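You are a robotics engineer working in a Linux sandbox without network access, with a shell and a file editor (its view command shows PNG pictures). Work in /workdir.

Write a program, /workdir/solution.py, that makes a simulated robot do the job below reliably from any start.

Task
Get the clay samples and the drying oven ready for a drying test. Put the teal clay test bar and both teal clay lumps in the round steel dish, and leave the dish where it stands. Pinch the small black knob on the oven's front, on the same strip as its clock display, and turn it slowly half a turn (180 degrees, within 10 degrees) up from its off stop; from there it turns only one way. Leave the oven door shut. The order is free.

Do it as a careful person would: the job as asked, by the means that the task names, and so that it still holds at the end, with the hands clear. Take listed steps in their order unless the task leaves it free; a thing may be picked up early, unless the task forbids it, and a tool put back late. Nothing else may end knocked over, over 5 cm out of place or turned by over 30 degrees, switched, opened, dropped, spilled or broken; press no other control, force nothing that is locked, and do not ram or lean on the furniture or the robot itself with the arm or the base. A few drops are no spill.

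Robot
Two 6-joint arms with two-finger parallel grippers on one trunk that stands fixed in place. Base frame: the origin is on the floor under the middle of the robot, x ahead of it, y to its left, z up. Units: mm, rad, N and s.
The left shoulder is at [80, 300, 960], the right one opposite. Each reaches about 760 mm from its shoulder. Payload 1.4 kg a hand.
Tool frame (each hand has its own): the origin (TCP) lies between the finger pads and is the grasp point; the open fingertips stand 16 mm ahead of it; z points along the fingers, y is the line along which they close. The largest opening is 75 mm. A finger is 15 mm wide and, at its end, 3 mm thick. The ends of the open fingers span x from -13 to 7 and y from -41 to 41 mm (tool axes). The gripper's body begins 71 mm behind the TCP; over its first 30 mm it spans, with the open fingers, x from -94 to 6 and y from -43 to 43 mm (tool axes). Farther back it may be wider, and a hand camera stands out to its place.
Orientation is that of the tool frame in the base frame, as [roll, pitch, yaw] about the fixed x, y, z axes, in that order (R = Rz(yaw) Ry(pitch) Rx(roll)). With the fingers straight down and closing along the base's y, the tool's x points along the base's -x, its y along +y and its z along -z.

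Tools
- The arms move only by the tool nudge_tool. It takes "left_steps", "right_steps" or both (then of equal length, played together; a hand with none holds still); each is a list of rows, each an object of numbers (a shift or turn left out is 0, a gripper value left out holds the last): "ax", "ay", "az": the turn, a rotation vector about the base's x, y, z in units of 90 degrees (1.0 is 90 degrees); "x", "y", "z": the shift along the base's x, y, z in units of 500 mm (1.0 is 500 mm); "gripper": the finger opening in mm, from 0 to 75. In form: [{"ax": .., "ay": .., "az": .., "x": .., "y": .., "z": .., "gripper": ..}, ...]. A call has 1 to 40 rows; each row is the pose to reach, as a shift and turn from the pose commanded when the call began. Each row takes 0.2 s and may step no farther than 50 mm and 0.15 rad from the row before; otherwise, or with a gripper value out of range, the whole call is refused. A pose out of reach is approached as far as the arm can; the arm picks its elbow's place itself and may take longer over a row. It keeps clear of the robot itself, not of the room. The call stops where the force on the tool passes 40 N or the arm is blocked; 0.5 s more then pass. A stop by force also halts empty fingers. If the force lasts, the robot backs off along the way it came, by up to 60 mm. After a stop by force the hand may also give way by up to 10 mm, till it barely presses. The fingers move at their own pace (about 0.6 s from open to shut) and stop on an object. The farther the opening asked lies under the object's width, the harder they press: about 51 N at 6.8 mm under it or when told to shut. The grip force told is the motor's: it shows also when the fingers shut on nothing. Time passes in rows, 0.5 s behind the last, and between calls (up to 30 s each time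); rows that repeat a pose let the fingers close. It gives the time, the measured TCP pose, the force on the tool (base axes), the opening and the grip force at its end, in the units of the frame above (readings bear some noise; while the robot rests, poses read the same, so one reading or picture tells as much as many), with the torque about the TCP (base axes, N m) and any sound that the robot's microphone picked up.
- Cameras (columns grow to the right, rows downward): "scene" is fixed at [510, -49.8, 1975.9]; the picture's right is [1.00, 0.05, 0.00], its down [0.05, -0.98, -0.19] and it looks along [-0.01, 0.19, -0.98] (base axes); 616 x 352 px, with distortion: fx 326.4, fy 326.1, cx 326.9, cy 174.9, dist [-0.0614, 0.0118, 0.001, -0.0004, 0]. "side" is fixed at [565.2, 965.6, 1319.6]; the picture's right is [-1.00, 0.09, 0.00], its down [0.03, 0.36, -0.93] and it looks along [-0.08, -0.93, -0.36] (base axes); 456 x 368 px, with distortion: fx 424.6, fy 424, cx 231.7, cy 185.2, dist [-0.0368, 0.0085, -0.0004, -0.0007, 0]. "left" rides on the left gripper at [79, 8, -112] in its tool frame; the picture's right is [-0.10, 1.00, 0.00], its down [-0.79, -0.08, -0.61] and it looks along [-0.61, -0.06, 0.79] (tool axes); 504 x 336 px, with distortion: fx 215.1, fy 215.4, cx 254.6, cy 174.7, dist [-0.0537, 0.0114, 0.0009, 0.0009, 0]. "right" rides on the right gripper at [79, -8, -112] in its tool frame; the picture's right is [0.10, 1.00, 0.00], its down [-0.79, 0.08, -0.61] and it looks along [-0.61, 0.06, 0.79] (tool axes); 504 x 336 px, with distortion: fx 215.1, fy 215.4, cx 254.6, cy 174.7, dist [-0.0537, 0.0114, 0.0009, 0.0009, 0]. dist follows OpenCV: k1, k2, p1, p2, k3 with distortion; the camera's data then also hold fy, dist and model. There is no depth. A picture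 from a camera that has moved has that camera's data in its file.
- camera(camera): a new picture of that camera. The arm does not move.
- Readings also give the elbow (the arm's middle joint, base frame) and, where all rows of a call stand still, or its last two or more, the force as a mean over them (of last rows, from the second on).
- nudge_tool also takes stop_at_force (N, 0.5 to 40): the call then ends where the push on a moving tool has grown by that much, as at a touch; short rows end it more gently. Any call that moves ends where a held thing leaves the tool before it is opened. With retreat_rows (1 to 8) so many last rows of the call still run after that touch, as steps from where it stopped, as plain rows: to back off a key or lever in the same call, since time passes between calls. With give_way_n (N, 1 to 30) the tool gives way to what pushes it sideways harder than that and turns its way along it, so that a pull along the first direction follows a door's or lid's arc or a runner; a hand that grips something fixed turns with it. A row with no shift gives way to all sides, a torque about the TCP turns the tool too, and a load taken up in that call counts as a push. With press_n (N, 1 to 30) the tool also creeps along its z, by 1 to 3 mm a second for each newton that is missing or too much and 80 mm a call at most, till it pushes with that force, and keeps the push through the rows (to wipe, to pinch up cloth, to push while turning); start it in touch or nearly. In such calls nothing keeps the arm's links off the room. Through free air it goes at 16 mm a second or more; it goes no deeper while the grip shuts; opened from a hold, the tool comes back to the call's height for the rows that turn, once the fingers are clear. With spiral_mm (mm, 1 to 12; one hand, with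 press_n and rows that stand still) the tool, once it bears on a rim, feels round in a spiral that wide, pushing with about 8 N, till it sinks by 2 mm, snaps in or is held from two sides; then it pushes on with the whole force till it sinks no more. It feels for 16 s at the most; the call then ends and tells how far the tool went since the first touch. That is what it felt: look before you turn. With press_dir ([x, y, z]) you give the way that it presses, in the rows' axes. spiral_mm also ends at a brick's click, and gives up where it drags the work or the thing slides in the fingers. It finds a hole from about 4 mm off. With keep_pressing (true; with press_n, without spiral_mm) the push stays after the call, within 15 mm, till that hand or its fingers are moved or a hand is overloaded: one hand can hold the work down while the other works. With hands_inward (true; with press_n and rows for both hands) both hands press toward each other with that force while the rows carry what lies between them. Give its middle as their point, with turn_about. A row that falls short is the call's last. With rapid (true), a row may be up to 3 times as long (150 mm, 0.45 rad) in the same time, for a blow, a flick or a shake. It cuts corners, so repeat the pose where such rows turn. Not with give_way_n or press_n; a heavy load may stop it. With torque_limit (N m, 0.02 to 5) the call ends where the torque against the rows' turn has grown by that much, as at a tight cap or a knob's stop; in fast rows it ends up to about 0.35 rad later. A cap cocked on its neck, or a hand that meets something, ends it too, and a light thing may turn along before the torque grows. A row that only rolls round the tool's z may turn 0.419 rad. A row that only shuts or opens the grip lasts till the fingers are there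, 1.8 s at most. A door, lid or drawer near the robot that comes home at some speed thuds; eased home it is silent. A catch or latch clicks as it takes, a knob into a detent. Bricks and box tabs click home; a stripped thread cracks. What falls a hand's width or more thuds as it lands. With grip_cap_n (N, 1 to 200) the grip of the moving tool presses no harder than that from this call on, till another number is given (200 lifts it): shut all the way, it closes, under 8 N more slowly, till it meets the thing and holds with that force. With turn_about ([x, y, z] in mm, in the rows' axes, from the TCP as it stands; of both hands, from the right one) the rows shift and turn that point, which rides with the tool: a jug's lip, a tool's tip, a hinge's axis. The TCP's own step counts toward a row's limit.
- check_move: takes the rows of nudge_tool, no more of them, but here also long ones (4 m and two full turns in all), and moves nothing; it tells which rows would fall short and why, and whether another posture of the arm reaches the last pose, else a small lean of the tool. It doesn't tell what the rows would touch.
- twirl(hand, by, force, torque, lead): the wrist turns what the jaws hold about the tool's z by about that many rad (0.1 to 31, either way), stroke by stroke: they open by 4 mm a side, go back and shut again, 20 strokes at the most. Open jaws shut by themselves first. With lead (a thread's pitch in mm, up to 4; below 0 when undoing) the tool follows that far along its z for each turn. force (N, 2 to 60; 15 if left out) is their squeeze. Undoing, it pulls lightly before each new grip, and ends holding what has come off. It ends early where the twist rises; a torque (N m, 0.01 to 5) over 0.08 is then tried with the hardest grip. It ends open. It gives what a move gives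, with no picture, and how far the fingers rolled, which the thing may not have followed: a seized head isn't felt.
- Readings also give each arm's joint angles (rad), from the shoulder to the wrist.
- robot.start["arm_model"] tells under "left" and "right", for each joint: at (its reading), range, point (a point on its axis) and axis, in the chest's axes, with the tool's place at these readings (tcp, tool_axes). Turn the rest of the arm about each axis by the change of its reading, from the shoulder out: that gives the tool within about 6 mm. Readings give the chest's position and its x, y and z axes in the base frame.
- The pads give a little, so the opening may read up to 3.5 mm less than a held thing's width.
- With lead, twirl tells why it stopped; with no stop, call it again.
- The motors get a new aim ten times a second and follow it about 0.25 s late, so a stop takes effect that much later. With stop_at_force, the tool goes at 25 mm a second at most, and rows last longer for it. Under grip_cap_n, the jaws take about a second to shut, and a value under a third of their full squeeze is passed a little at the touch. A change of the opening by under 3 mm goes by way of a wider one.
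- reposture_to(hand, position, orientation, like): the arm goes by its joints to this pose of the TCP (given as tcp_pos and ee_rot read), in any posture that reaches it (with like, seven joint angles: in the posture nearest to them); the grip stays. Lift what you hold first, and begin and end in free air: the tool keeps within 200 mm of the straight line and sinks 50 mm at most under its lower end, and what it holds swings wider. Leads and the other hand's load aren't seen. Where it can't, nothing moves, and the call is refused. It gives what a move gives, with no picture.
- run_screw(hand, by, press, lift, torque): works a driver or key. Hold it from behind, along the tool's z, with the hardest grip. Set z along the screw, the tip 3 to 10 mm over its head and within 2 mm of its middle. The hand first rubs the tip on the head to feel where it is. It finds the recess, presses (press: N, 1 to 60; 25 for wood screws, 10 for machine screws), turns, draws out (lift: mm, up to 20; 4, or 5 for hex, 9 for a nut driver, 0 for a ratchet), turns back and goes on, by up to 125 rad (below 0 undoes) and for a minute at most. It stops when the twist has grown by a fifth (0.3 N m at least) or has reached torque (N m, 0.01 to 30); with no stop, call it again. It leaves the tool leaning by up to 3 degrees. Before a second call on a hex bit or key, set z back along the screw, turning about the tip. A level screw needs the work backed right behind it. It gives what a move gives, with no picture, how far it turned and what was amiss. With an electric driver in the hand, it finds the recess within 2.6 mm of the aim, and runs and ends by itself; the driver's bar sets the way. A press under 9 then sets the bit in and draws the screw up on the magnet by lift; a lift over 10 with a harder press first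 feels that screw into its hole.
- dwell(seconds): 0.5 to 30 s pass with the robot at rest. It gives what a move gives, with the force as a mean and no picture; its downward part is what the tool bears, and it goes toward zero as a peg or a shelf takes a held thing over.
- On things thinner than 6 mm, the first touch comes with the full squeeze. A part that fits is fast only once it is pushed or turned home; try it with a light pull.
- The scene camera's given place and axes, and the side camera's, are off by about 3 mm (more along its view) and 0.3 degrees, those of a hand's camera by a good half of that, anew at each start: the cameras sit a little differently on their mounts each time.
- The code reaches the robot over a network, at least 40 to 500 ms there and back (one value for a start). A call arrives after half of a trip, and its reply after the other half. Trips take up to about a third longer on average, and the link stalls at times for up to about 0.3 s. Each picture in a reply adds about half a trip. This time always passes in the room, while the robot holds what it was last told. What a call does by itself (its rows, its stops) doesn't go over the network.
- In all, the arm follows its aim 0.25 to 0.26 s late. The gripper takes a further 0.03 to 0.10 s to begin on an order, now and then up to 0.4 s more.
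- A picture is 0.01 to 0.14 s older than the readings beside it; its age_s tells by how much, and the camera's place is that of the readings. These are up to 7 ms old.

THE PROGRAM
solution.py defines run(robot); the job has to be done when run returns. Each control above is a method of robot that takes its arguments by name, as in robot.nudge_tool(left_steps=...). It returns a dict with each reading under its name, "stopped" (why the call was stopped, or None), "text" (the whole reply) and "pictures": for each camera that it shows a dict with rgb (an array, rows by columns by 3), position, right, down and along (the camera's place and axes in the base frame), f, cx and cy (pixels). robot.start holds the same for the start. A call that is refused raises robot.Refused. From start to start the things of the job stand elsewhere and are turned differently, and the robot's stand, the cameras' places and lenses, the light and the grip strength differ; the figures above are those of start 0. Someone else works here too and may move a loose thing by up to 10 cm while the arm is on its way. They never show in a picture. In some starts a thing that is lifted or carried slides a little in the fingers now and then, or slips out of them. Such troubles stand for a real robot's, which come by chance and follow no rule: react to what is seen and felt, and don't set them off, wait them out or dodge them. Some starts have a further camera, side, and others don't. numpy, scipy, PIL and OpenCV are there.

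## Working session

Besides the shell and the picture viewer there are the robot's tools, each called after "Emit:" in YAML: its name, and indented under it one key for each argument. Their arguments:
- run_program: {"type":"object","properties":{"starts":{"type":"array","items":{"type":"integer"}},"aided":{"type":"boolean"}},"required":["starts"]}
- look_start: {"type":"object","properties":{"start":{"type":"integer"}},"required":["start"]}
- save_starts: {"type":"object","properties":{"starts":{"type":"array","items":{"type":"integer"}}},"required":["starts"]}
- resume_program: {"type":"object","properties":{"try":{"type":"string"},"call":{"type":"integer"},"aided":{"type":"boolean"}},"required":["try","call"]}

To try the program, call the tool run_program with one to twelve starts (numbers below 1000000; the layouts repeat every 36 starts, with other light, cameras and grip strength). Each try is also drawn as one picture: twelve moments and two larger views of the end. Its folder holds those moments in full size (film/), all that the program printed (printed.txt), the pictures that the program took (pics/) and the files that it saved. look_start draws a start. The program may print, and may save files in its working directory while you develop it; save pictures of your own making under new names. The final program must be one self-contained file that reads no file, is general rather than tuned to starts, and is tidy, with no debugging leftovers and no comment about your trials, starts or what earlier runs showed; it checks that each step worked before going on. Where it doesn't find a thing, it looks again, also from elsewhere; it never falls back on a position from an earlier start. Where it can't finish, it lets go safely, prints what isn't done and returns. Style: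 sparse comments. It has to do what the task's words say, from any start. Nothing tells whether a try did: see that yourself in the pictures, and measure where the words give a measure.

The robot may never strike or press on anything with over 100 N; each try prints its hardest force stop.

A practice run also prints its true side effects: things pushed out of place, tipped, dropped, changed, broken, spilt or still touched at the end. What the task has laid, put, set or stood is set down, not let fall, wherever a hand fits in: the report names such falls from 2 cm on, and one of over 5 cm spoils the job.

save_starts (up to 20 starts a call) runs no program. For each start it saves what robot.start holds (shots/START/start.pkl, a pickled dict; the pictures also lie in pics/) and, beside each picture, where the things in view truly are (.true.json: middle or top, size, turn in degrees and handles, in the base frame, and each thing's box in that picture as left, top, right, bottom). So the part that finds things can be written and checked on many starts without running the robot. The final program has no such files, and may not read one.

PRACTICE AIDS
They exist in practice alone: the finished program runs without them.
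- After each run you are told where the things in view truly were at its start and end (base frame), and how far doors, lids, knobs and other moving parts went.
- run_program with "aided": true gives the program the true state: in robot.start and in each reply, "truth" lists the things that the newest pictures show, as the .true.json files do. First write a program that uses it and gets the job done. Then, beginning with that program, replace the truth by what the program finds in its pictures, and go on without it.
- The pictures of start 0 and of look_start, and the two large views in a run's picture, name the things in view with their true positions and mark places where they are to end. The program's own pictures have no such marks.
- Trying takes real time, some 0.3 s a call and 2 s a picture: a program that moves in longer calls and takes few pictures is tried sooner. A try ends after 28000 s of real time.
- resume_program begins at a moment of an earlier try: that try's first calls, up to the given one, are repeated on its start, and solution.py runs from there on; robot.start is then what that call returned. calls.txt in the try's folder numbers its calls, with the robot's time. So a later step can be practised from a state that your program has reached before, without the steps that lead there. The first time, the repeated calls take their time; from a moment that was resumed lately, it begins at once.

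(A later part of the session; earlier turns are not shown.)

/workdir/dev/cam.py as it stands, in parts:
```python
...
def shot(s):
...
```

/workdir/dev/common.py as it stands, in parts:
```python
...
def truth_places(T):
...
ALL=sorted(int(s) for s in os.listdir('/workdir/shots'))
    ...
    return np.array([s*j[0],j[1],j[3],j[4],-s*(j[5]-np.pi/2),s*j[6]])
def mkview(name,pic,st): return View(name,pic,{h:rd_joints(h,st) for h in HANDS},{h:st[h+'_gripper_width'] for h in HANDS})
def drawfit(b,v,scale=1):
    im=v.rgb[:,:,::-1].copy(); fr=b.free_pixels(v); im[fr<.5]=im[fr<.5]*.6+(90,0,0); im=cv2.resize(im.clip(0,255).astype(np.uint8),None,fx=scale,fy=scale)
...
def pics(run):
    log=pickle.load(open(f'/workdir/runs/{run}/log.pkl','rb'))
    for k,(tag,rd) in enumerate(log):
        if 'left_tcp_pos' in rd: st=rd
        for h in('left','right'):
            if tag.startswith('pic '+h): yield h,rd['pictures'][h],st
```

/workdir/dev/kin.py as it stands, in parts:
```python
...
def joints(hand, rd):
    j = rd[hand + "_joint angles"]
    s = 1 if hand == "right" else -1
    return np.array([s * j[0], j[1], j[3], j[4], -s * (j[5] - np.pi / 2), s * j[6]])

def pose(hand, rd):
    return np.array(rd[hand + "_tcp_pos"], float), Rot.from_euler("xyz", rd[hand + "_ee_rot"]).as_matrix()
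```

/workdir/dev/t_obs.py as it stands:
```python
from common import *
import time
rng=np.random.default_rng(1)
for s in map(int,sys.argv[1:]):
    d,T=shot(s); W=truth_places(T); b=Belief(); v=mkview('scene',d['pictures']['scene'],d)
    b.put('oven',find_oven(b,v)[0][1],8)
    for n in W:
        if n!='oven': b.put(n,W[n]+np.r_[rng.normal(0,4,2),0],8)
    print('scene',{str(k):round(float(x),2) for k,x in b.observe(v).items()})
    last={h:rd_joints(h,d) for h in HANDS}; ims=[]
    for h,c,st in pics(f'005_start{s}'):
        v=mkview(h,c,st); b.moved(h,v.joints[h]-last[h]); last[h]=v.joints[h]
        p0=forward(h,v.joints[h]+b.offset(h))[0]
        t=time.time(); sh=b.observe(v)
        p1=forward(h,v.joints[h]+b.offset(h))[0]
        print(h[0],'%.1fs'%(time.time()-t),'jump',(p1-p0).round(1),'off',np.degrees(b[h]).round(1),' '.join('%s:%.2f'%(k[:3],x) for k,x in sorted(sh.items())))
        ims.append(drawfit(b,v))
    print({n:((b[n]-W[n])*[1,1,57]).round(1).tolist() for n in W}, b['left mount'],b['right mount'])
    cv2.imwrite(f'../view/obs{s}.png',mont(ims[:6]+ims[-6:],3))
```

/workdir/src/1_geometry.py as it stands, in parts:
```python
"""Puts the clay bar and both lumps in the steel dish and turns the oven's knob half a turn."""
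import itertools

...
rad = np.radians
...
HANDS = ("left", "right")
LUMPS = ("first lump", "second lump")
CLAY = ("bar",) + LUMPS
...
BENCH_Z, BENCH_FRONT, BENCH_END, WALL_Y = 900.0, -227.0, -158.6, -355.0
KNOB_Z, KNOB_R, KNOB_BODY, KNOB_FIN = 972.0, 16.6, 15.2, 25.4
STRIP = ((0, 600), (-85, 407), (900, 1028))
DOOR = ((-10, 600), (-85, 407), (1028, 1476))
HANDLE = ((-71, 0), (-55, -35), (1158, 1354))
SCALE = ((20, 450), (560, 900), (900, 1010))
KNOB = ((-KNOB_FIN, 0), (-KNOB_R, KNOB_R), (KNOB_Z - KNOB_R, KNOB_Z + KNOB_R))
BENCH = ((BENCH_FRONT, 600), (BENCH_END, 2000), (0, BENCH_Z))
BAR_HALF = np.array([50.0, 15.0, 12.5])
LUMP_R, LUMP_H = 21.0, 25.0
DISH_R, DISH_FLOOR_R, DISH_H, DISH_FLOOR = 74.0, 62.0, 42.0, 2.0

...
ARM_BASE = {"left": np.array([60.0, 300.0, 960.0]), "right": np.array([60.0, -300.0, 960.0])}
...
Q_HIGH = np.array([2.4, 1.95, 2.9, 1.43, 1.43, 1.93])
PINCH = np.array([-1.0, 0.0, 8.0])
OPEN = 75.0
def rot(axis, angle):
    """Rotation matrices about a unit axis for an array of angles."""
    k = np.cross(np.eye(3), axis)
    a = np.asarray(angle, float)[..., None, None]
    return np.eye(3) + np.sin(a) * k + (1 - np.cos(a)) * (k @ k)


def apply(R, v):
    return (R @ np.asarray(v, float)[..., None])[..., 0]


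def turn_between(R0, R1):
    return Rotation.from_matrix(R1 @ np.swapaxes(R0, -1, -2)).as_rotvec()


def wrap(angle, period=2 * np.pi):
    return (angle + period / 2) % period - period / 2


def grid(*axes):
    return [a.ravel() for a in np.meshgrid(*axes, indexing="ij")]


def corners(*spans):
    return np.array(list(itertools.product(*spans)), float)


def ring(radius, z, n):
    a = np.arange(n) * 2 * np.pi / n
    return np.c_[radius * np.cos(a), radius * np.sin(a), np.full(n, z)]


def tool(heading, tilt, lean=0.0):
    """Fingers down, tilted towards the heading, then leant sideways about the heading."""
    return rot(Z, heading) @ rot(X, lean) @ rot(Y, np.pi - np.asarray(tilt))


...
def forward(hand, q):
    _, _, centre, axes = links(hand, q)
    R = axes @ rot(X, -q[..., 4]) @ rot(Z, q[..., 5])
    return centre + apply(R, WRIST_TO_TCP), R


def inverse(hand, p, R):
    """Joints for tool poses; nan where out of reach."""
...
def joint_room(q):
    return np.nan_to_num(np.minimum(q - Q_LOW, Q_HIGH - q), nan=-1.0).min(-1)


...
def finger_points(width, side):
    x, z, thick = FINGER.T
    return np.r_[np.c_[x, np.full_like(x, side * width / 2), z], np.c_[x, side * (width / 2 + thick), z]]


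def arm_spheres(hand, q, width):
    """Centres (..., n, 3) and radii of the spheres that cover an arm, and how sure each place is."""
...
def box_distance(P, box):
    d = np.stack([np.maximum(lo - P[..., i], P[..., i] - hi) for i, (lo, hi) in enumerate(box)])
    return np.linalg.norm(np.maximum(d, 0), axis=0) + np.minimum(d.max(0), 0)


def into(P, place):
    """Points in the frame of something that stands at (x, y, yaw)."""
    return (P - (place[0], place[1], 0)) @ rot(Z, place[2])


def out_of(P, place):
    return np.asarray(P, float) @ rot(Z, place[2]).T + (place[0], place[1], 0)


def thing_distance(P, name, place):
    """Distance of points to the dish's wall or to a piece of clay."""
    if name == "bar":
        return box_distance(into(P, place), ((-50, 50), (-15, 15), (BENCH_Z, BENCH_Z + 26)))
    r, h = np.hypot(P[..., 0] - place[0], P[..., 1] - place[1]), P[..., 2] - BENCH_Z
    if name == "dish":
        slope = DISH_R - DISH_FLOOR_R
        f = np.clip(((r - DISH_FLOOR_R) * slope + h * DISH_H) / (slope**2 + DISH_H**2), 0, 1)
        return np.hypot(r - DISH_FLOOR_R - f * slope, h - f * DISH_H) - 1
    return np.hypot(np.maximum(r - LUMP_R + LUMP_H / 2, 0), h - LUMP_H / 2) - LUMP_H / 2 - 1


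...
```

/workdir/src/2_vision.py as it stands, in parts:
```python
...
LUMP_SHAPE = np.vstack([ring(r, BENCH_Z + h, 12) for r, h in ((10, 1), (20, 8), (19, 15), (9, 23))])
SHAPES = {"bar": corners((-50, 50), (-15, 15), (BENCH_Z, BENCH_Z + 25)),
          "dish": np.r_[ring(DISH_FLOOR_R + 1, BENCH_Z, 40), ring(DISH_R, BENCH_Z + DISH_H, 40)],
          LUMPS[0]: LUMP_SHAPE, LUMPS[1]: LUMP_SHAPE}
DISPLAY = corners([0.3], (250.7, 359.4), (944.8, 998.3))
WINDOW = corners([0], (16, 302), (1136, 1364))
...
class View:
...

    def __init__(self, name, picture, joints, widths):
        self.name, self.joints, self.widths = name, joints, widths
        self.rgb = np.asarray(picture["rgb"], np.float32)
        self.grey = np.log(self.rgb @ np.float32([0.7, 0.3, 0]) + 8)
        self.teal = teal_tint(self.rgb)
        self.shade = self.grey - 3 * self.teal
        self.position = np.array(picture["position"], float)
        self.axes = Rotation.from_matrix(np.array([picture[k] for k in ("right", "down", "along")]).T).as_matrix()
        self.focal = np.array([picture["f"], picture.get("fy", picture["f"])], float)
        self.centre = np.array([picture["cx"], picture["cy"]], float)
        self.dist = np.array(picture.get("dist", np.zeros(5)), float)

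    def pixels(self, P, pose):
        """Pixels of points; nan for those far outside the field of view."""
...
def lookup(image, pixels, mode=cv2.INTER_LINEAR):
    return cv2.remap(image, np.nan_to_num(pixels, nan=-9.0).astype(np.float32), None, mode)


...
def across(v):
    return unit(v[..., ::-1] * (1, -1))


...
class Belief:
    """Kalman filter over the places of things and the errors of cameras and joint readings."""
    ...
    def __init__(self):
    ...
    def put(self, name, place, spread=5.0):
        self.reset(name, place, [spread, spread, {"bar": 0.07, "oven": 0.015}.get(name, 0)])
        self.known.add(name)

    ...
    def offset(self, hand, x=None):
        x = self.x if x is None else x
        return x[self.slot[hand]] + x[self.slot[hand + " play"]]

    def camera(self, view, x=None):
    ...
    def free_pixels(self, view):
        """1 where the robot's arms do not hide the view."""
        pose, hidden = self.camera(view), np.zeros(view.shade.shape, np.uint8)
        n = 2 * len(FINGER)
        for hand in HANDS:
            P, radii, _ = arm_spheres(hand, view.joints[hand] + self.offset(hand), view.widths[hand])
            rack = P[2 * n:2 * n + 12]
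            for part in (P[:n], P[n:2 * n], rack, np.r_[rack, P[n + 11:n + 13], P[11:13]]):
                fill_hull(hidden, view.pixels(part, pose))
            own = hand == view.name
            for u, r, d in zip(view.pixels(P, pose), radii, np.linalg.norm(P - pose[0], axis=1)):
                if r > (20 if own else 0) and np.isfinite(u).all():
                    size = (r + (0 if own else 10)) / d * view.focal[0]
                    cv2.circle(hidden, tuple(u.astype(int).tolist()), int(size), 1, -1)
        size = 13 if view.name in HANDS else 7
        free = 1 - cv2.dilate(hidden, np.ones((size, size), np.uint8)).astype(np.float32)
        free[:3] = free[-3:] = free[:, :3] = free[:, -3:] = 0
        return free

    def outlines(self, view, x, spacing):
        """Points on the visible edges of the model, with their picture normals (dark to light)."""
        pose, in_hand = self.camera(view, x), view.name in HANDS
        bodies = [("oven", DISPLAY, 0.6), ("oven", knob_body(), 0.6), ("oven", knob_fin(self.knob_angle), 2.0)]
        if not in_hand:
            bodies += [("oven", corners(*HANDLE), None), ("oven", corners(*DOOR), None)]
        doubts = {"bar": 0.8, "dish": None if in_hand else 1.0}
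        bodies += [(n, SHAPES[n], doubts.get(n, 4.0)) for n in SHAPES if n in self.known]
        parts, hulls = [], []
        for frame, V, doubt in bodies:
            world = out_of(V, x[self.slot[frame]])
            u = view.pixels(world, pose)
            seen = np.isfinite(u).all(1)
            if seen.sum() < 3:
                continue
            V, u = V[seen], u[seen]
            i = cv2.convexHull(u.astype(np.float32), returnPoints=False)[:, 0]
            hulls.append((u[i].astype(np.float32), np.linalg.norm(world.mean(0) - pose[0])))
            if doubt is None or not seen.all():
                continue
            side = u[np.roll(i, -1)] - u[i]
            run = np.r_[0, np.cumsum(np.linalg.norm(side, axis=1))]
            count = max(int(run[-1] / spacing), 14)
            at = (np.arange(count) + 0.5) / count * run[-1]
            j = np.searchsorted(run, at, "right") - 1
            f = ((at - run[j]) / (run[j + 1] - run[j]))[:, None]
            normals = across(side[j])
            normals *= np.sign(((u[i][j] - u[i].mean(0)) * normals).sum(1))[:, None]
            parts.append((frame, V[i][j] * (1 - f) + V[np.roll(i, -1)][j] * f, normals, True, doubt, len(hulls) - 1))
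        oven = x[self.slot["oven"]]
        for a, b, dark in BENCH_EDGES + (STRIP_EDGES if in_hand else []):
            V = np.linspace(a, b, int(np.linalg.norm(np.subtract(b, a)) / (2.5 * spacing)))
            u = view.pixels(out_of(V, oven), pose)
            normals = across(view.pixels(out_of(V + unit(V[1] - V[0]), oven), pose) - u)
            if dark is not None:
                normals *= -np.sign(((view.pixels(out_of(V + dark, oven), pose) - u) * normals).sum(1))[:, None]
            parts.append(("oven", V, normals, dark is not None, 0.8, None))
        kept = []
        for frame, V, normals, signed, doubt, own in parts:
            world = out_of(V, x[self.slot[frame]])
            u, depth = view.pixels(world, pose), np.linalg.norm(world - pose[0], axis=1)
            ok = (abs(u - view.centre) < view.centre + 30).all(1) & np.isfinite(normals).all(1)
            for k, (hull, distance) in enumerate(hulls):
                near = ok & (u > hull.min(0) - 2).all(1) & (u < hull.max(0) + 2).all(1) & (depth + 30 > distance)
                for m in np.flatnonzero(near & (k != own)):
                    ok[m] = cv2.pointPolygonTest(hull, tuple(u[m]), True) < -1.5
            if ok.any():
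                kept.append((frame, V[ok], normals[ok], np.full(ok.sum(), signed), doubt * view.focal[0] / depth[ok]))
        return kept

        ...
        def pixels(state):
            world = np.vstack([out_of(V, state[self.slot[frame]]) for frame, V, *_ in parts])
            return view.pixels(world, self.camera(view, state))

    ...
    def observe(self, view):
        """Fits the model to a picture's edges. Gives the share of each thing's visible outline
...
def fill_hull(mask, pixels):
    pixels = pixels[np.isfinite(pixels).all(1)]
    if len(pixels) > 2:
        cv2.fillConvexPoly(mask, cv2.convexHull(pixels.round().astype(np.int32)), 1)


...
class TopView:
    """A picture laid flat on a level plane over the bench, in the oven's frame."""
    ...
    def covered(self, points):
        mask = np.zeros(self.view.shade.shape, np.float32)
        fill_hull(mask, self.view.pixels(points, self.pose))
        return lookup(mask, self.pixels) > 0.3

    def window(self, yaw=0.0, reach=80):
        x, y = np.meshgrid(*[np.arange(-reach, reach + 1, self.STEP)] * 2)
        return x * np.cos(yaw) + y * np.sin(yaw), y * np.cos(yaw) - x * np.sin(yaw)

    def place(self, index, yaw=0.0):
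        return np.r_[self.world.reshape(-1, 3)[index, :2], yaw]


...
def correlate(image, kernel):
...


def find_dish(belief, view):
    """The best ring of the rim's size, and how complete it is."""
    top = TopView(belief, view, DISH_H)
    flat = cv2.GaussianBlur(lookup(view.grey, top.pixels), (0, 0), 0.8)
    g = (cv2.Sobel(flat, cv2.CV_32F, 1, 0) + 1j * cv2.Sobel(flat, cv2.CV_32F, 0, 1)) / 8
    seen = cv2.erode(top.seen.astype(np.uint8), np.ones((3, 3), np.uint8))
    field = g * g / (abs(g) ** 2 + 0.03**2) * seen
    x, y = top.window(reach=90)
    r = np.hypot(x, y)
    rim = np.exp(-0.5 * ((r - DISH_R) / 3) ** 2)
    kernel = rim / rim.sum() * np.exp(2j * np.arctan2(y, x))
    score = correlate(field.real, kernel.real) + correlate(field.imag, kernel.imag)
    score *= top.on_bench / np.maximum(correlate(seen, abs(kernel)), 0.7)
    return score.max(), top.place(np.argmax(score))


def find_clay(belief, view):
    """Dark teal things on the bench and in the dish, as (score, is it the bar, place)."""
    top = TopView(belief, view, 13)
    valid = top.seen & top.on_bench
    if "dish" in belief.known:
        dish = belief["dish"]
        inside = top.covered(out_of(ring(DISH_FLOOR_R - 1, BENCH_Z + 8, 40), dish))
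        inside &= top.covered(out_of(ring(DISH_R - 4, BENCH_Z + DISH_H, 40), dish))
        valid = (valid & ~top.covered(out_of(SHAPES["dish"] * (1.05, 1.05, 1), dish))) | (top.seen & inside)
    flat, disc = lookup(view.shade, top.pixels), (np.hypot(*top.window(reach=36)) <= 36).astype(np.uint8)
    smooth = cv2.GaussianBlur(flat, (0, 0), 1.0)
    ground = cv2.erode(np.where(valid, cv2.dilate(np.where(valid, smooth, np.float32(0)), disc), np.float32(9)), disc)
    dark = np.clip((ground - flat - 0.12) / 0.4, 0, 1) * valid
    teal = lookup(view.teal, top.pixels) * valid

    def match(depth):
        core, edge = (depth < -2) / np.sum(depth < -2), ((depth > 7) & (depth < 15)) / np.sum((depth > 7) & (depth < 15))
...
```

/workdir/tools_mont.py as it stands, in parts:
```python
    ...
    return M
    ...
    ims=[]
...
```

View /workdir/view/a.png

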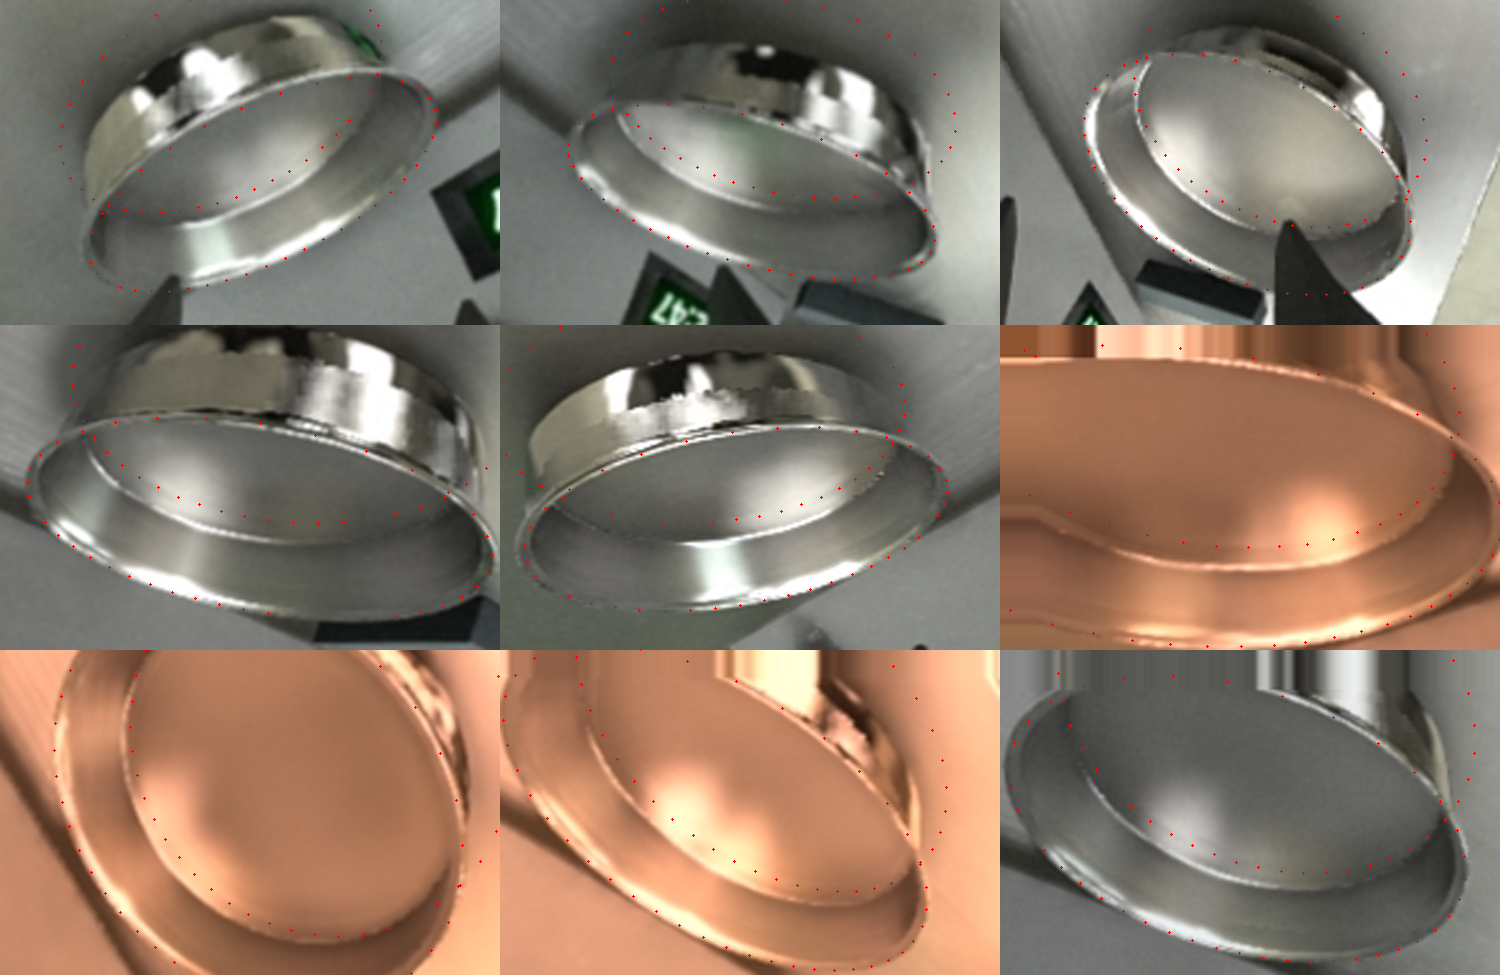

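```bash
cd /workdir && python3 - <<'E'
p='src/1_geometry.py'; s=open(p).read()
s=s.replace('DISH_R, DISH_FLOOR_R, DISH_H, DISH_FLOOR = 74.0, 62.0, 42.0, 2.0','DISH_R, DISH_FLOOR_R, DISH_H, DISH_FLOOR = 74.0, 64.0, 42.0, 10.0')
s=s.replace('LUMP_R, LUMP_H = 21.0, 25.0','LUMP_R, LUMP_H = 21.0, 24.0')
i=s.index('def thing_distance')
s=s[:i]+'''def thing_distance(P, name, place):
    """Distance of points to the dish's wall or to a piece of clay."""
    if name == "bar":
        return box_distance(into(P, place), BAR)
    r, h = np.hypot(P[..., 0] - place[0], P[..., 1] - place[1]), P[..., 2] - BENCH_Z
    if name == "dish":
        foot, slope = DISH_FLOOR_R - 1, DISH_R - DISH_FLOOR_R
        f = np.clip(((r - foot) * slope + h * DISH_H) / (slope**2 + DISH_H**2), 0, 1)
        return np.hypot(r - foot - f * slope, h - f * DISH_H) - 1.5
    return np.hypot(np.maximum(r - LUMP_R + LUMP_H / 2, 0), h - LUMP_H / 2) - LUMP_H / 2
'''
s=s.replace('BAR_HALF = np.array([50.0, 15.0, 12.5])','BAR = ((-50, 50), (-15, 15), (BENCH_Z, BENCH_Z + 25))')
s=s.replace('PINCH = np.array','TRUNK = ((-200, 150), (-420, 420), (0, 920))\nMAST = ((-100, 40), (-40, 40), (0, 2000))\nPINCH = np.array')
open(p,'w').write(s)

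p='src/2_vision.py'; s=open(p).read()
s=s.replace('''SHAPES = {"bar": corners((-50, 50), (-15, 15), (BENCH_Z, BENCH_Z + 25)),
          "dish": np.r_[ring(DISH_FLOOR_R + 1, BENCH_Z, 40), ring(DISH_R, BENCH_Z + DISH_H, 40)],
          LUMPS[0]: LUMP_SHAPE, LUMPS[1]: LUMP_SHAPE}
''','''RIM, FLOOR_EDGE = ring(DISH_R, BENCH_Z + DISH_H, 48), ring(DISH_FLOOR_R, BENCH_Z + 12, 48)
SHAPES = {"bar": corners(*BAR), "dish": np.r_[RIM, ring(DISH_FLOOR_R, BENCH_Z + 6, 48)],
          LUMPS[0]: LUMP_SHAPE, LUMPS[1]: LUMP_SHAPE}
''')
s=s.replace('''    def __init__(self, name, picture, joints, widths):
        self.name, self.joints, self.widths = name, joints, widths
''','''    def __init__(self, name, picture, joints, widths, loads):
        self.name, self.joints, self.widths, self.loads = name, joints, widths, loads
''')
s=s.replace('''            own = hand == view.name
''','''            if view.loads[hand] is not None:
                p, R = forward(hand, view.joints[hand] + self.offset(hand))
                fill_hull(hidden, view.pixels(p + 1.1 * view.loads[hand] @ R.T, pose))
            own = hand == view.name
''')
s=s.replace('''        doubts = {"bar": 0.8, "dish": None if in_hand else 1.0}
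''','''        doubts = {"bar": 0.8, "dish": None}
''')
s=s.replace('''hulls.append((u[i].astype(np.float32), np.linalg.norm(world.mean(0) - pose[0])))''','''hulls.append((u[i].astype(np.float32), np.linalg.norm(world.mean(0) - pose[0]), frame))''')
s=s.replace('''        oven = x[self.slot["oven"]]
        for a, b, dark''','''        if "dish" in self.known:
            dish = x[self.slot["dish"]]
            own = next((k for k, hull in enumerate(hulls) if hull[2] == "dish"), None)
            ray = pose[0] - out_of(FLOOR_EDGE, dish)
            at_rim = FLOOR_EDGE + ray * (RIM[0, 2] - FLOOR_EDGE[0, 2]) / ray[:, 2:]
            for V, seen in ((RIM, slice(None)), (FLOOR_EDGE, np.hypot(*at_rim[:, :2].T) < DISH_R - 8)):
                u = view.pixels(out_of(V, dish), pose)
                parts.append(("dish", V[seen], across(np.roll(u, 1, 0) - np.roll(u, -1, 0))[seen], False, 1.5, own))
        oven = x[self.slot["oven"]]
        for a, b, dark''')
s=s.replace('for k, (hull, distance) in enumerate(hulls):','for k, (hull, distance, _) in enumerate(hulls):')
i=s.index('def find_dish'); j=s.index('def find_clay')
s=s[:i]+'''def find_dish(belief, view):
    """The best match of the dish's rim and the edge of its floor, and how complete it is."""
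    score = 0
    for circle, weight in ((RIM, 0.6), (FLOOR_EDGE, 0.4)):
        top = TopView(belief, view, circle[0, 2] - BENCH_Z)
        flat = cv2.GaussianBlur(lookup(view.grey, top.pixels), (0, 0), 0.8)
        g = (cv2.Sobel(flat, cv2.CV_32F, 1, 0) + 1j * cv2.Sobel(flat, cv2.CV_32F, 0, 1)) / 8
        seen = cv2.erode(top.seen.astype(np.uint8), np.ones((3, 3), np.uint8))
        field = g * g / (abs(g) ** 2 + 0.03**2) * seen
        x, y = top.window(reach=90)
        band = np.exp(-0.5 * ((np.hypot(x, y) - circle[0, 0]) / 3) ** 2)
        kernel = band / band.sum() * np.exp(2j * np.arctan2(y, x))
        match = correlate(field.real, kernel.real) + correlate(field.imag, kernel.imag)
        score = score + weight * match * top.on_bench / np.maximum(correlate(seen, abs(kernel)), 0.7)
    return score.max(), top.place(np.argmax(score))


'''+s[j:]
s=s.replace('''        inside = top.covered(out_of(ring(DISH_FLOOR_R - 1, BENCH_Z + 8, 40), dish))
        inside &= top.covered(out_of(ring(DISH_R - 4, BENCH_Z + DISH_H, 40), dish))
''','''        inside = top.covered(out_of(FLOOR_EDGE * (0.96, 0.96, 1), dish)) & top.covered(out_of(RIM * (0.92, 0.92, 1), dish))
''')
open(p,'w').write(s)
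p='dev/common.py'; s=open(p).read()
s=s.replace("for h in HANDS})\ndef drawfit","for h in HANDS},dict.fromkeys(HANDS))\ndef drawfit")
open(p,'w').write(s)
E
cd dev; cat > t_dish2.py <<'E'
from common import *
E=[]
for s in ALL:
    d,T=shot(s); W=truth_places(T); b=Belief(); v=mkview('scene',d['pictures']['scene'],d)
    b.put('oven',W['oven'],6); b.observe(v); b.put('bar',W['bar'],8)
    sc,p=find_dish(b,v); b.put('dish',p,5); sh=b.observe(v)
    ref=(b['oven']-W['oven'])[:2]
    b2=Belief(); b2.put('oven',b['oven']); 
    v.grey=v.grey.copy(); m=np.zeros(v.grey.shape,np.uint8); fill_hull(m,v.pixels(out_of(SHAPES['dish']*(1.2,1.2,1),W['dish']),b.camera(v))); v.grey=np.where(m>0,cv2.GaussianBlur(v.grey,(0,0),12),v.grey)
    E.append([s,sc,np.linalg.norm((p-W['dish'])[:2]-ref),np.linalg.norm((b['dish']-W['dish'])[:2]-ref),sh.get('dish',0),find_dish(b,v)[0]])
E=np.array(E); print(np.percentile(E,[0,10,50,90,100],axis=0)); print(E[np.argsort(-E[:,3])[:5]])
E
python3 t_dish2.py; python3 t_obs.py 0 3 | cut -c1-150 | awk 'NR%3==1'
```

```text
[[  0.     0.49   0.06   0.16   0.68   0.13]
 [  7.9    0.58   0.42   0.28   0.78   0.15]
 [ 39.5    0.72   1.21   0.73   0.89   0.18]
 [ 71.3    0.81   2.7    1.46   0.99   0.23]
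 [182.     0.84   4.6    4.08   1.     0.27]]
[[ 29.     0.6    4.5    4.08   0.92   0.21]
 [ 50.     0.52   4.6    2.86   0.87   0.2 ]
 [ 33.     0.56   2.53   2.28   0.74   0.16]
 [182.     0.78   2.1    2.19   0.95   0.17]
 [  6.     0.82   2.13   1.96   1.     0.14]]
scene {'first lump': 1.0, 'dish': 0.98, 'oven': 0.76, 'second lump': 1.0, 'bar': 1.0}
r 0.1s jump [-0.3 -3.8  1.1] off [ 0.4  2.4 -2.9  3.  -1.3 -4.2] bar:0.64 dis:0.84 ove:0.96
r 0.2s jump [ 1.3 -1.5  0.2] off [ 0.1  1.6 -1.7  2.8 -1.2 -4.7] dis:0.82 ove:0.92
r 0.1s jump [ 0.4 -1.6  1. ] off [ 0.2  1.1 -1.   2.6 -1.3 -4.6] bar:0.74 dis:0.87 ove:0.98
r 0.2s jump [-0.8 -0.8 -0.6] off [ 0.3  0.8 -0.8  2.7 -1.4 -4.5] bar:0.59 dis:0.79 fir:1.00 ove:0.97 sec:1.00
r 0.2s jump [ 0.1 -0.   0.5] off [ 0.2  0.7 -0.7  2.7 -1.3 -4.6] bar:0.71 dis:0.61 fir:1.00 ove:0.89 sec:1.00
l 0.2s jump [-1.8  0.5 -1.4] off [-0.6 -0.4 -0.1  2.2  1.7  0.7] bar:0.89 dis:0.89 ove:0.92
l 0.2s jump [-0.4  0.3 -1.4] off [-0.4 -0.2 -0.2  2.2  1.5  0.5] bar:0.81 dis:0.81 fir:1.00 ove:0.72
l 0.2s jump [-0.8  0.8  0.4] off [-0.4 -0.3  0.1  2.   1.6  0.5] bar:0.92 fir:1.00 ove:0.74
l 0.2s jump [-0.1  0.  -0.9] off [-0.5 -0.2 -0.   2.   1.6  0.5] bar:0.78 dis:0.87 ove:0.87
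l 0.2s jump [0.1 0.2 1.3] off [-0.6 -0.2 -0.   2.1  1.6  0.3] bar:0.87 dis:0.79 fir:0.95 ove:1.00
{'bar': [-6.6, -2.6, 0.2], 'dish': [-7.1, -2.3, -0.0], 'first lump': [-8.9, -2.5, -0.0], 'second lump': [-9.6, -0.8, 0.0], 'oven': [-8.5, -3.3, -0.1]}
r 0.3s jump [-2.7  3.3 -1.1] off [ 0.6  0.3 -0.8 -0.5 -0.9  2.2] bar:1.00 dis:0.90 ove:0.97 sec:1.00
r 0.2s jump [0. 0. 0.] off [ 0.3  0.2 -0.4 -0.8 -0.4  2.1] 
r 0.2s jump [-1.8 -0.3 -0.6] off [ 0.1  0.1 -0.  -1.2 -0.1  1.8] bar:0.74 dis:0.83 fir:1.00 ove:0.94 sec:0.91
r 0.2s jump [-0.1 -0.7  0.5] off [ 0.   0.  -0.  -1.2 -0.1  1.8] bar:0.76 dis:0.81 ove:0.92 sec:0.83
r 0.2s jump [0.2 0.3 0.7] off [ 0.1  0.1 -0.1 -1.  -0.1  1.8] bar:1.00 dis:0.84 fir:1.00 ove:0.76 sec:1.00
l 0.5s jump [-1.3  2.6  8.5] off [ 0.3  0.2 -2.1  1.6  0.  -1.6] fir:0.96 ove:0.97 sec:0.81
l 0.2s jump [0.1 0.3 0.6] off [ 0.4 -0.5 -0.2 -0.1 -0.2 -1.6] bar:1.00 ove:0.91 sec:1.00
l 0.2s jump [-0.3 -0.5 -0.1] off [ 0.3 -0.3 -0.4 -0.1 -0.  -1.7] dis:0.82 fir:0.71 ove:0.96 sec:0.93
l 0.2s jump [-0.5 -1.4 -0.8] off [ 0.3 -0.3 -0.2 -0.2  0.1 -1.8] bar:0.97 fir:1.00 ove:0.91 sec:1.00
l 0.1s jump [-0.2 -0.4 -0.8] off [ 0.3 -0.2 -0.2 -0.4  0.  -1.8] dis:1.00 ove:0.97 sec:0.96
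l 0.1s jump [ 0.1 -0.1 -0.4] off [ 0.3 -0.2 -0.1 -0.5  0.  -1.7] bar:0.95 ove:0.98 sec:1.00
```

```bash
cd /workdir && cat > src/3_planning.py <<'E'
FURNITURE = (STRIP, DOOR, HANDLE, SCALE, KNOB)
RISE = 56.0
HEADINGS = rad(np.arange(-180, 180, 15))
Hold = namedtuple("Hold", "tilt lean shift opening")
Transfer = namedtuple("Transfer", "merit name hand hold heading spot")


class Room:
    """Clearances. Things are given as name, place and the height of what they lie on."""

    def __init__(self, oven, things=(), furniture=FURNITURE, surface=BENCH):
        self.oven, self.things, self.surface = oven, list(things), surface
        self.furniture = [box for box in furniture + (BENCH,) if box != surface]

    def without(self, *names):
        return Room(self.oven, [thing for thing in self.things if thing[0] not in names])

    def distance(self, P):
        local = into(P, self.oven)
        near = [box_distance(local, box) for box in self.furniture] + [local[..., 1] - WALL_Y]
        near += [box_distance(P, box) for box in (TRUNK, MAST)]
        return np.minimum.reduce(near + [thing_distance(P - up * Z, name, place) for name, place, up in self.things])

    def slack(self, hand, q, width, tips_may_touch=True):
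        """Spare millimetres round an arm; a joint near its limit counts as a tight place."""
        room = np.array(150 * joint_room(q))
        ok = room > -3
        if ok.any():
            P, radii, doubt = arm_spheres(hand, q[ok], width)
            surface = box_distance(into(P, self.oven), self.surface) + 10 * tips_may_touch * (doubt < 2.6)
            room[ok] = np.minimum(room[ok], (np.minimum(self.distance(P), surface) - radii - doubt).min(-1))
        return room


def best_curve(paths, slack, margin, cost):
    """Of curves (curve, step, joint) the cheapest that keeps the margin, as far as its ends do."""
    s = np.linspace(0, 1, paths.shape[1])
    need = np.minimum(margin, np.minimum(slack[0, 0] - 2 + 40 * s, slack[0, -1] - 2 + 40 * (1 - s)))
    lack = np.maximum(need - slack, 0).max(1)
    k = np.argmin(lack + cost)
    return paths[k], lack[k]


def route(room, hand, start, goal, width, rng):
    """A smooth way through free air in joint space, or None."""
    s = np.linspace(0, 1, 25)[:, None]
    for count, size in ((1, 0), (120, 0.3), (300, 0.7)):
        bends = rng.normal(size=(count, 2, 1, 6)) * size * rng.random((count, 1, 1, 1)) * (0.6, 1, 1, 1, 1, 0.7)
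        paths = start + s * (goal - start) + 3 * s * (1 - s) * ((1 - s) * bends[:, 0] + s * bends[:, 1])
        path, lack = best_curve(paths, room.slack(hand, paths, width, False), 22, 3 * np.sqrt(np.square(bends).sum((1, 2, 3))))
        if lack < 2:
            break
    return path if lack < 14 else None


def carry_route(room, hand, start, goal, width, load, rng):
    """A low, level way over the bench for a hand with a load, or None."""
    (p0, R0), (p1, R1) = start, goal
    turn = turn_between(R0, R1)
    s = np.linspace(0, 1, 25)
    bump = 4 * s * (1 - s)
    for count, size in ((1, 0), (300, 1)):
        bends = rng.normal(size=(count, 5)) * size * rng.random((count, 1))
        round_about = (rng.random((count, 1)) < 0.3 * size) * (turn[2] - np.copysign(2 * np.pi, turn[2]) - turn[2])
        p = p0 + s[:, None] * (p1 - p0) + bump[:, None] * np.c_[70 * bends[:, :2], 10 * abs(bends[:, 2])][:, None]
        R = rot(Z, s * round_about + bump * 0.5 * bends[:, 3:4]) @ Rotation.from_rotvec(s[:, None] * turn).as_matrix() @ R0
        R = R @ rot(Y, bump * 0.15 * bends[:, 4:])
        paths = inverse(hand, p, R)
        slack = np.minimum(room.slack(hand, paths, width), room.distance(p[..., None, :] + load @ np.swapaxes(R, -1, -2)).min(-1))
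        slack = np.minimum(slack, into(p, room.oven)[..., 0] - BENCH_FRONT)
        path, lack = best_curve(paths, slack, 10, np.linalg.norm(bends, axis=1))
        if lack < 2:
            break
    return path if lack < 8 and np.isfinite(path).all() else None


def pinch_pose(name, hold, spot, heading, floor=0.0):
    """Tool poses that pinch a piece lying at spot (x, y), with the fingertips just off its support."""
    tips = np.r_[finger_points(hold.opening, 1), finger_points(hold.opening, -1)] - PINCH
    height = max(14.0 * (name == "bar"), 2 - (tips @ tool(0, hold.tilt, hold.lean)[2]).min())
    R = tool(heading, hold.tilt, hold.lean)
    centre = np.asarray(spot)[..., :2] @ np.eye(3)[:2] + (BENCH_Z + floor + height) * Z
    return centre + hold.shift * apply(rot(Z, heading), X) - R @ PINCH, R


def load_points(name, hold):
    """The outline of a held piece in the tool's frame."""
    p, R = pinch_pose(name, hold, (0, 0), 0.0)
    shape = corners(np.linspace(-50, 50, 5), *BAR[1:]) if name == "bar" else LUMP_SHAPE
    return (shape - p) @ R


def pinch_slack(room, hand, name, hold, spot, heading, width, floor=0.0):
    p, R = pinch_pose(name, hold, spot, heading, floor)
    slack = 150 * joint_room(inverse(hand, p + (RISE - floor) * Z, R))
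    R = np.broadcast_to(R, p.shape + (3,))
    for up in (0, 22, RISE - floor):
        ok = slack > -8
        slack[ok] = np.minimum(slack[ok], room.slack(hand, inverse(hand, p[ok] + up * Z, R[ok]), width))
    return slack


def holds(name):
    """Ways to hold a piece, with what speaks against each."""
    bar = name == "bar"
    for tilt, lean, shift, narrow in itertools.product(
            (-15, 0, 10, 20, 30, 38, 45, 51), (0, -10, 10, -19, 19) if bar else (0,), (0, -15, 15, -30, 30) if bar else (0,), (0, 1)):
        cost = abs(tilt - 20) / 20 + (lean / 9) ** 2 + (shift / 17) ** 2 + 2.5 * narrow
        yield Hold(rad(tilt), rad(lean), shift, (56.0 if bar else 70.0) - 12 * narrow), cost


def merit(slack):
    return np.minimum(slack, 7) + 0.15 * np.minimum(slack, 20)


def dish_slots(name, dish, contents, waiting):
    """Spots (x, y, yaw) in the dish with their clearance, which leave room for the waiting pieces."""
    x, y = grid(*[np.arange(-44, 45, 4.0)] * 2)
    spots = np.c_[x, y, np.full_like(x, BENCH_Z + 12)][np.hypot(x, y) < 46] + (dish[0], dish[1], 0)
    yaw, along, aside = grid(HEADINGS, (-6, 0, 6), (-21, -14, -7, 0, 7, 14, 21))
    bars = np.c_[dish[:2] + apply(rot(Z, yaw), np.c_[along, aside, 0 * yaw])[:, :2], yaw]
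    bar_room = DISH_FLOOR_R + 1 - np.hypot(50 + abs(along), 15 + abs(aside))
    lump_room = DISH_FLOOR_R + 2 - LUMP_R - np.linalg.norm(spots[:, :2] - dish[:2], axis=1)
    for other, place in contents:
        lump_room = np.minimum(lump_room, thing_distance(spots, other, place) - LUMP_R)
        if name == "bar" or "bar" in waiting:
            centre = np.r_[place[:2], BENCH_Z + 12]
            bar_room = np.minimum(bar_room, [thing_distance(centre, "bar", bar) - LUMP_R for bar in bars])
    apart = np.linalg.norm(spots[:, None] - spots, axis=2) - 2 * LUMP_R
    if name == "bar":
        if len(waiting) == 2:
            bar_room = np.minimum(bar_room, 7 - 0.5 * abs(abs(aside) - 14))
        keep = np.argsort(-bar_room)[:96]
        return bars[keep], bar_room[keep]
    if "bar" in waiting:
        beside = np.array([thing_distance(spots, "bar", bar) - LUMP_R for bar in bars])
        lump_room = np.minimum(lump_room, np.minimum(beside, bar_room[:, None]).max(0))
    if set(waiting) - {"bar"}:
        lump_room = np.minimum(lump_room, np.minimum(apart, lump_room).max(1))
    keep = np.argsort(-lump_room)[:16]
    slots = np.c_[np.repeat(spots[keep, :2], len(HEADINGS), 0), np.tile(HEADINGS, len(keep))]
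    return slots, np.repeat(lump_room[keep], len(HEADINGS))


def drop_slack(room, hand, name, hold, slots, width):
    """A light touch inside the dish does no harm, so the fingers are allowed a little more."""
    spots, clearance = slots
    inside = pinch_slack(room, hand, name, hold, spots, spots[:, 2], width + 8, DISH_FLOOR)
    return np.minimum(inside + 2, clearance + 4)


def relay_spots(room, name):
    """Free spots (x, y, heading) in the middle of the bench."""
    x, y, heading = grid((-175, -145, -115, -85), np.arange(-60, 620, 40.0), HEADINGS)
    spots = np.c_[out_of(np.c_[x, y, 0 * x], room.oven)[:, :2], heading]
    shape = corners((-50, 0, 50), (-15, 15), [0]) if name == "bar" else ring(LUMP_R, 0, 8)
    P = np.c_[spots[:, :2], np.full(len(x), BENCH_Z + 15)][:, None] + shape @ np.swapaxes(rot(Z, heading), 1, 2)
    return spots[(room.distance(P).min(1) > 28) & (into(P, room.oven)[..., 0].min(1) > BENCH_FRONT + 22)]


def plan_transfers(room, name, place, slots):
    """Ways to bring a piece into the dish, or to a spot from which that can be done; the best first."""
    headings = place[2] + np.array([0, np.pi]) if name == "bar" else HEADINGS
    width = 30.0 if name == "bar" else 42.0
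    picks, plans = [], []
    for hand, (hold, cost) in itertools.product(HANDS, holds(name)):
        slack = pinch_slack(room, hand, name, hold, place, headings, hold.opening)
        value = merit(slack) - 0.5 * abs(wrap(headings - np.arctan2(*(place[:2] - ARM_BASE[hand][:2])[::-1])))
        if slack.max() > -2:
            picks.append((value.max() - cost, hand, hold, headings[np.argmax(value)]))
    picks.sort(key=lambda pick: -pick[0])
    for hand in HANDS:
        for value, _, hold, heading in [pick for pick in picks if pick[1] == hand][:25]:
            slack = drop_slack(room, hand, name, hold, slots, width).max()
            if slack > -3:
                plans.append(Transfer(value + merit(slack), name, hand, hold, heading, None))
    if picks and max([plan.merit for plan in plans], default=-99) < picks[0][0] + 4:
        spots = relay_spots(room, name)
        onward = np.full(len(spots), -99.0)
        for hand in HANDS:
            for hold, cost in holds(name):
                if cost < 1.6 and not hold.shift and not hold.lean:
                    drop = drop_slack(room, hand, name, hold, slots, width).max()
                    if drop > -3:
                        pick = pinch_slack(room, hand, name, hold, spots, spots[:, 2], hold.opening)
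                        onward = np.maximum(onward, merit(pick - 4) + merit(drop) - cost)
        either_way = onward.reshape(-1, len(HEADINGS)) if name != "bar" and len(spots) % len(HEADINGS) == 0 else None
        same = np.linalg.norm(spots[:, None, :2] - spots[:, :2], axis=2) < 1
        if name == "bar":
            same &= abs(wrap(spots[:, None, 2] - spots[:, 2], np.pi)) < 0.01
        onward = np.where(same, onward, -99).max(1, initial=-99)
        for value, hand, hold, heading in picks[:6] if len(spots) else ():
            put = pinch_slack(room, hand, name, hold, spots, spots[:, 2], width + 14)
            total = merit(put) + onward - 0.3 * abs(wrap(spots[:, 2] - heading))
            k = np.argmax(np.where(put > 0, total, -999))
            if put[k] > 0 and onward[k] > -5:
                plans.append(Transfer(value + total[k] - 25, name, hand, hold, heading, spots[k]))
    return sorted(plans, key=lambda plan: -plan.merit)


def rest_joints(hand, oven):
    """A folded arm, turned away from the bench as far as that is needed."""
    side = 1 if hand == "left" else -1
    q = np.array([[side * az, -0.55, 2.3, 0.25, 0, 0] for az in rad([0, 20, 40, 60, 90, 120, 135])])
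    gap = BENCH_FRONT - into(forward(hand, q)[0], oven)[:, 0]
    return q[np.argmax(np.minimum(gap, 90) + np.minimum(Room(oven).slack(hand, q, OPEN), 40) - 5 * abs(q[:, 0]))]


def lookout(room, hand, target):
    """Joints at which the hand's camera sees a point of the bench with the oven behind it, or None."""
    heading, tilt, back, up = grid(room.oven[2] + rad(np.arange(-75, 76, 15)), rad([25, 35, 45]), (70, 110, 160), (110, 140))
    p = np.r_[target[:2], BENCH_Z] - back[:, None] * apply(rot(Z, heading), X) + up[:, None] * Z
    q = inverse(hand, p, tool(heading, tilt))
    slack = room.slack(hand, q, OPEN, False)
    k = np.argmax(np.minimum(slack, 45) - 12 * abs(heading - room.oven[2]) - 20 * abs(tilt - rad(35)) - abs(back - 110) / 15)
    return q[k] if slack[k] > 28 else None


def knob_pose(oven, tilt, spin, back=0.0):
    """Tool poses that pinch the knob's round body, spun about its axis and drawn back along it."""
    R = rot(Z, oven[2]) @ rot(X, spin) @ tool(0, tilt)
    return out_of((-9 - back, 0, KNOB_Z), oven) - R @ (0, 0, 12), R


def plan_stroke(room, size, hands=HANDS):
    """Hand, tilt and first spin for a stroke of the knob with the most room, and that room."""
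    tilts, spins = rad(np.arange(44, 95, 5)), rad(np.arange(-130, 131, 5))
    tilt, spin = np.meshgrid(tilts, spins, indexing="ij")
    steps, best = int(np.ceil(abs(size) / rad(5))) + 1, (-np.inf,)
    for hand in hands:
        slack = np.minimum.reduce([room.slack(hand, inverse(hand, *knob_pose(room.oven, tilt, spin, back)), 56) for back in (0, 35)])
        worst = np.lib.stride_tricks.sliding_window_view(slack, steps, axis=1).min(2)
        value = merit(worst) - abs(spins[:worst.shape[1]] + abs(size) / 2) - 2 * abs(tilts[:, None] - rad(62))
        i, j = np.unravel_index(np.argmax(value), value.shape)
        best = max(best, (value[i, j], worst[i, j], hand, tilts[i], spins[j] + max(-size, 0)))
    return best[1:]
E
sed -i 's/^import itertools$/import itertools\nfrom collections import namedtuple/' src/1_geometry.py
sed -i '/either_way = /d' src/3_planning.py
cd dev; cat > t_plan.py <<'E'
from common import *
import time
rng=np.random.default_rng(0)
for s in (list(map(int,sys.argv[1:])) or range(36)):
    d,T=shot(s); W=truth_places(T); oven=W['oven']; dish=W['dish']; t=time.time()
    loose={n:W[n] for n in CLAY}; contents=[]; out=[]
    for it in range(8):
        if not loose: break
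        room=Room(oven,[('dish',dish,0)]+[(n,p,0) for n,p in loose.items()]+[(n,p,DISH_FLOOR) for n,p in contents])
        best=None
        for n in loose:
            slots=dish_slots(n,dish,contents,[m for m in loose if m!=n]); r=room.without(n)
            for pl in plan_transfers(r,n,loose[n],slots)[:5]:
                w=30 if n=='bar' else 42
                if pl.spot is None:
                    ds=drop_slack(r,pl.hand,n,pl.hold,slots,w); k=np.argmax(merit(ds)-.3*abs(wrap(slots[0][:,2]-pl.heading))); spot=slots[0][k]; sl=ds[k]
                else: spot=pl.spot; sl=99
                a=pinch_pose(n,pl.hold,loose[n],pl.heading); b=pinch_pose(n,pl.hold,spot,spot[2])
                if carry_route(r,pl.hand,(a[0]+RISE*Z,a[1]),(b[0]+RISE*Z,b[1]),w,load_points(n,pl.hold),rng) is None: out.append('nocarry'); continue
                if route(room,pl.hand,rest_joints(pl.hand,oven),inverse(pl.hand,a[0]+RISE*Z,a[1]),pl.hold.opening,rng) is None: out.append('noroute'); continue
                best=pl; break
            if best: break
        if not best: out.append('STUCK '+str(list(loose))); break
        ps=pinch_slack(r,pl.hand,n,pl.hold,loose[n],np.array([pl.heading]),pl.hold.opening)[0]
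        out.append('%s%s %s t%d l%d s%d o%d [%.0f %.0f]'%(n[0],'' if pl.spot is None else '>',pl.hand[0],*np.degrees(pl.hold[:2]).round(),*pl.hold[2:],ps,sl))
        if pl.spot is None: contents.append((n,spot)); del loose[n]
        else: loose[n]=spot
    kr=Room(oven,[('dish',dish,0)],FURNITURE[:-1],STRIP); k=plan_stroke(kr,rad(60)); k9=plan_stroke(kr,rad(90))
    print(s,' | '.join(out),'|| K %.0f %s t%d s%d; 90: %.0f'%(k[0],k[1][0],np.degrees(k[2]),np.degrees(k[3]),k9[0]),'%.0fs'%(time.time()-t),flush=True)
E
time python3 t_plan.py 0 1 2 3 4 5
```

```text
0 b l t51 l10 s0 o56 [9 11] | f l t51 l0 s0 o70 [10 0] | s l t51 l0 s0 o70 [10 0] || K 8 r t69 s-29; 90: 7 2s
1 b l t51 l10 s0 o56 [10 11] | f l t45 l0 s0 o70 [10 -0] | s> l t30 l0 s0 o70 [10 99] | s r t51 l0 s0 o70 [10 0] || K 8 r t69 s-29; 90: 3 2s
2 b l t51 l19 s0 o44 [5 8] | f l t30 l0 s0 o70 [10 4] | s l t30 l0 s0 o70 [10 -0] || K -8 l t54 s-80; 90: -11 2s
3 b l t51 l-10 s0 o56 [10 11] | f l t45 l0 s0 o70 [10 -1] | s> l t45 l0 s0 o70 [10 99] | s r t45 l0 s0 o70 [10 1] || K 0 r t69 s-45; 90: -3 2s
4 b r t38 l0 s0 o56 [9 11] | f> l t45 l0 s0 o70 [10 99] | f r t30 l0 s0 o70 [10 4] | s> l t45 l0 s0 o70 [10 99] | s r t30 l0 s0 o70 [10 -0] || K 0 r t59 s-65; 90: -5 2s
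5 b> l t38 l0 s0 o56 [11 99] | b r t51 l0 s0 o56 [11 7] | f l t51 l0 s0 o70 [10 1] | s l t51 l0 s0 o70 [10 -0] || K 8 r t69 s-29; 90: 7 3s
real	0m12.146s
user	0m11.891s
sys	0m0.369s
```

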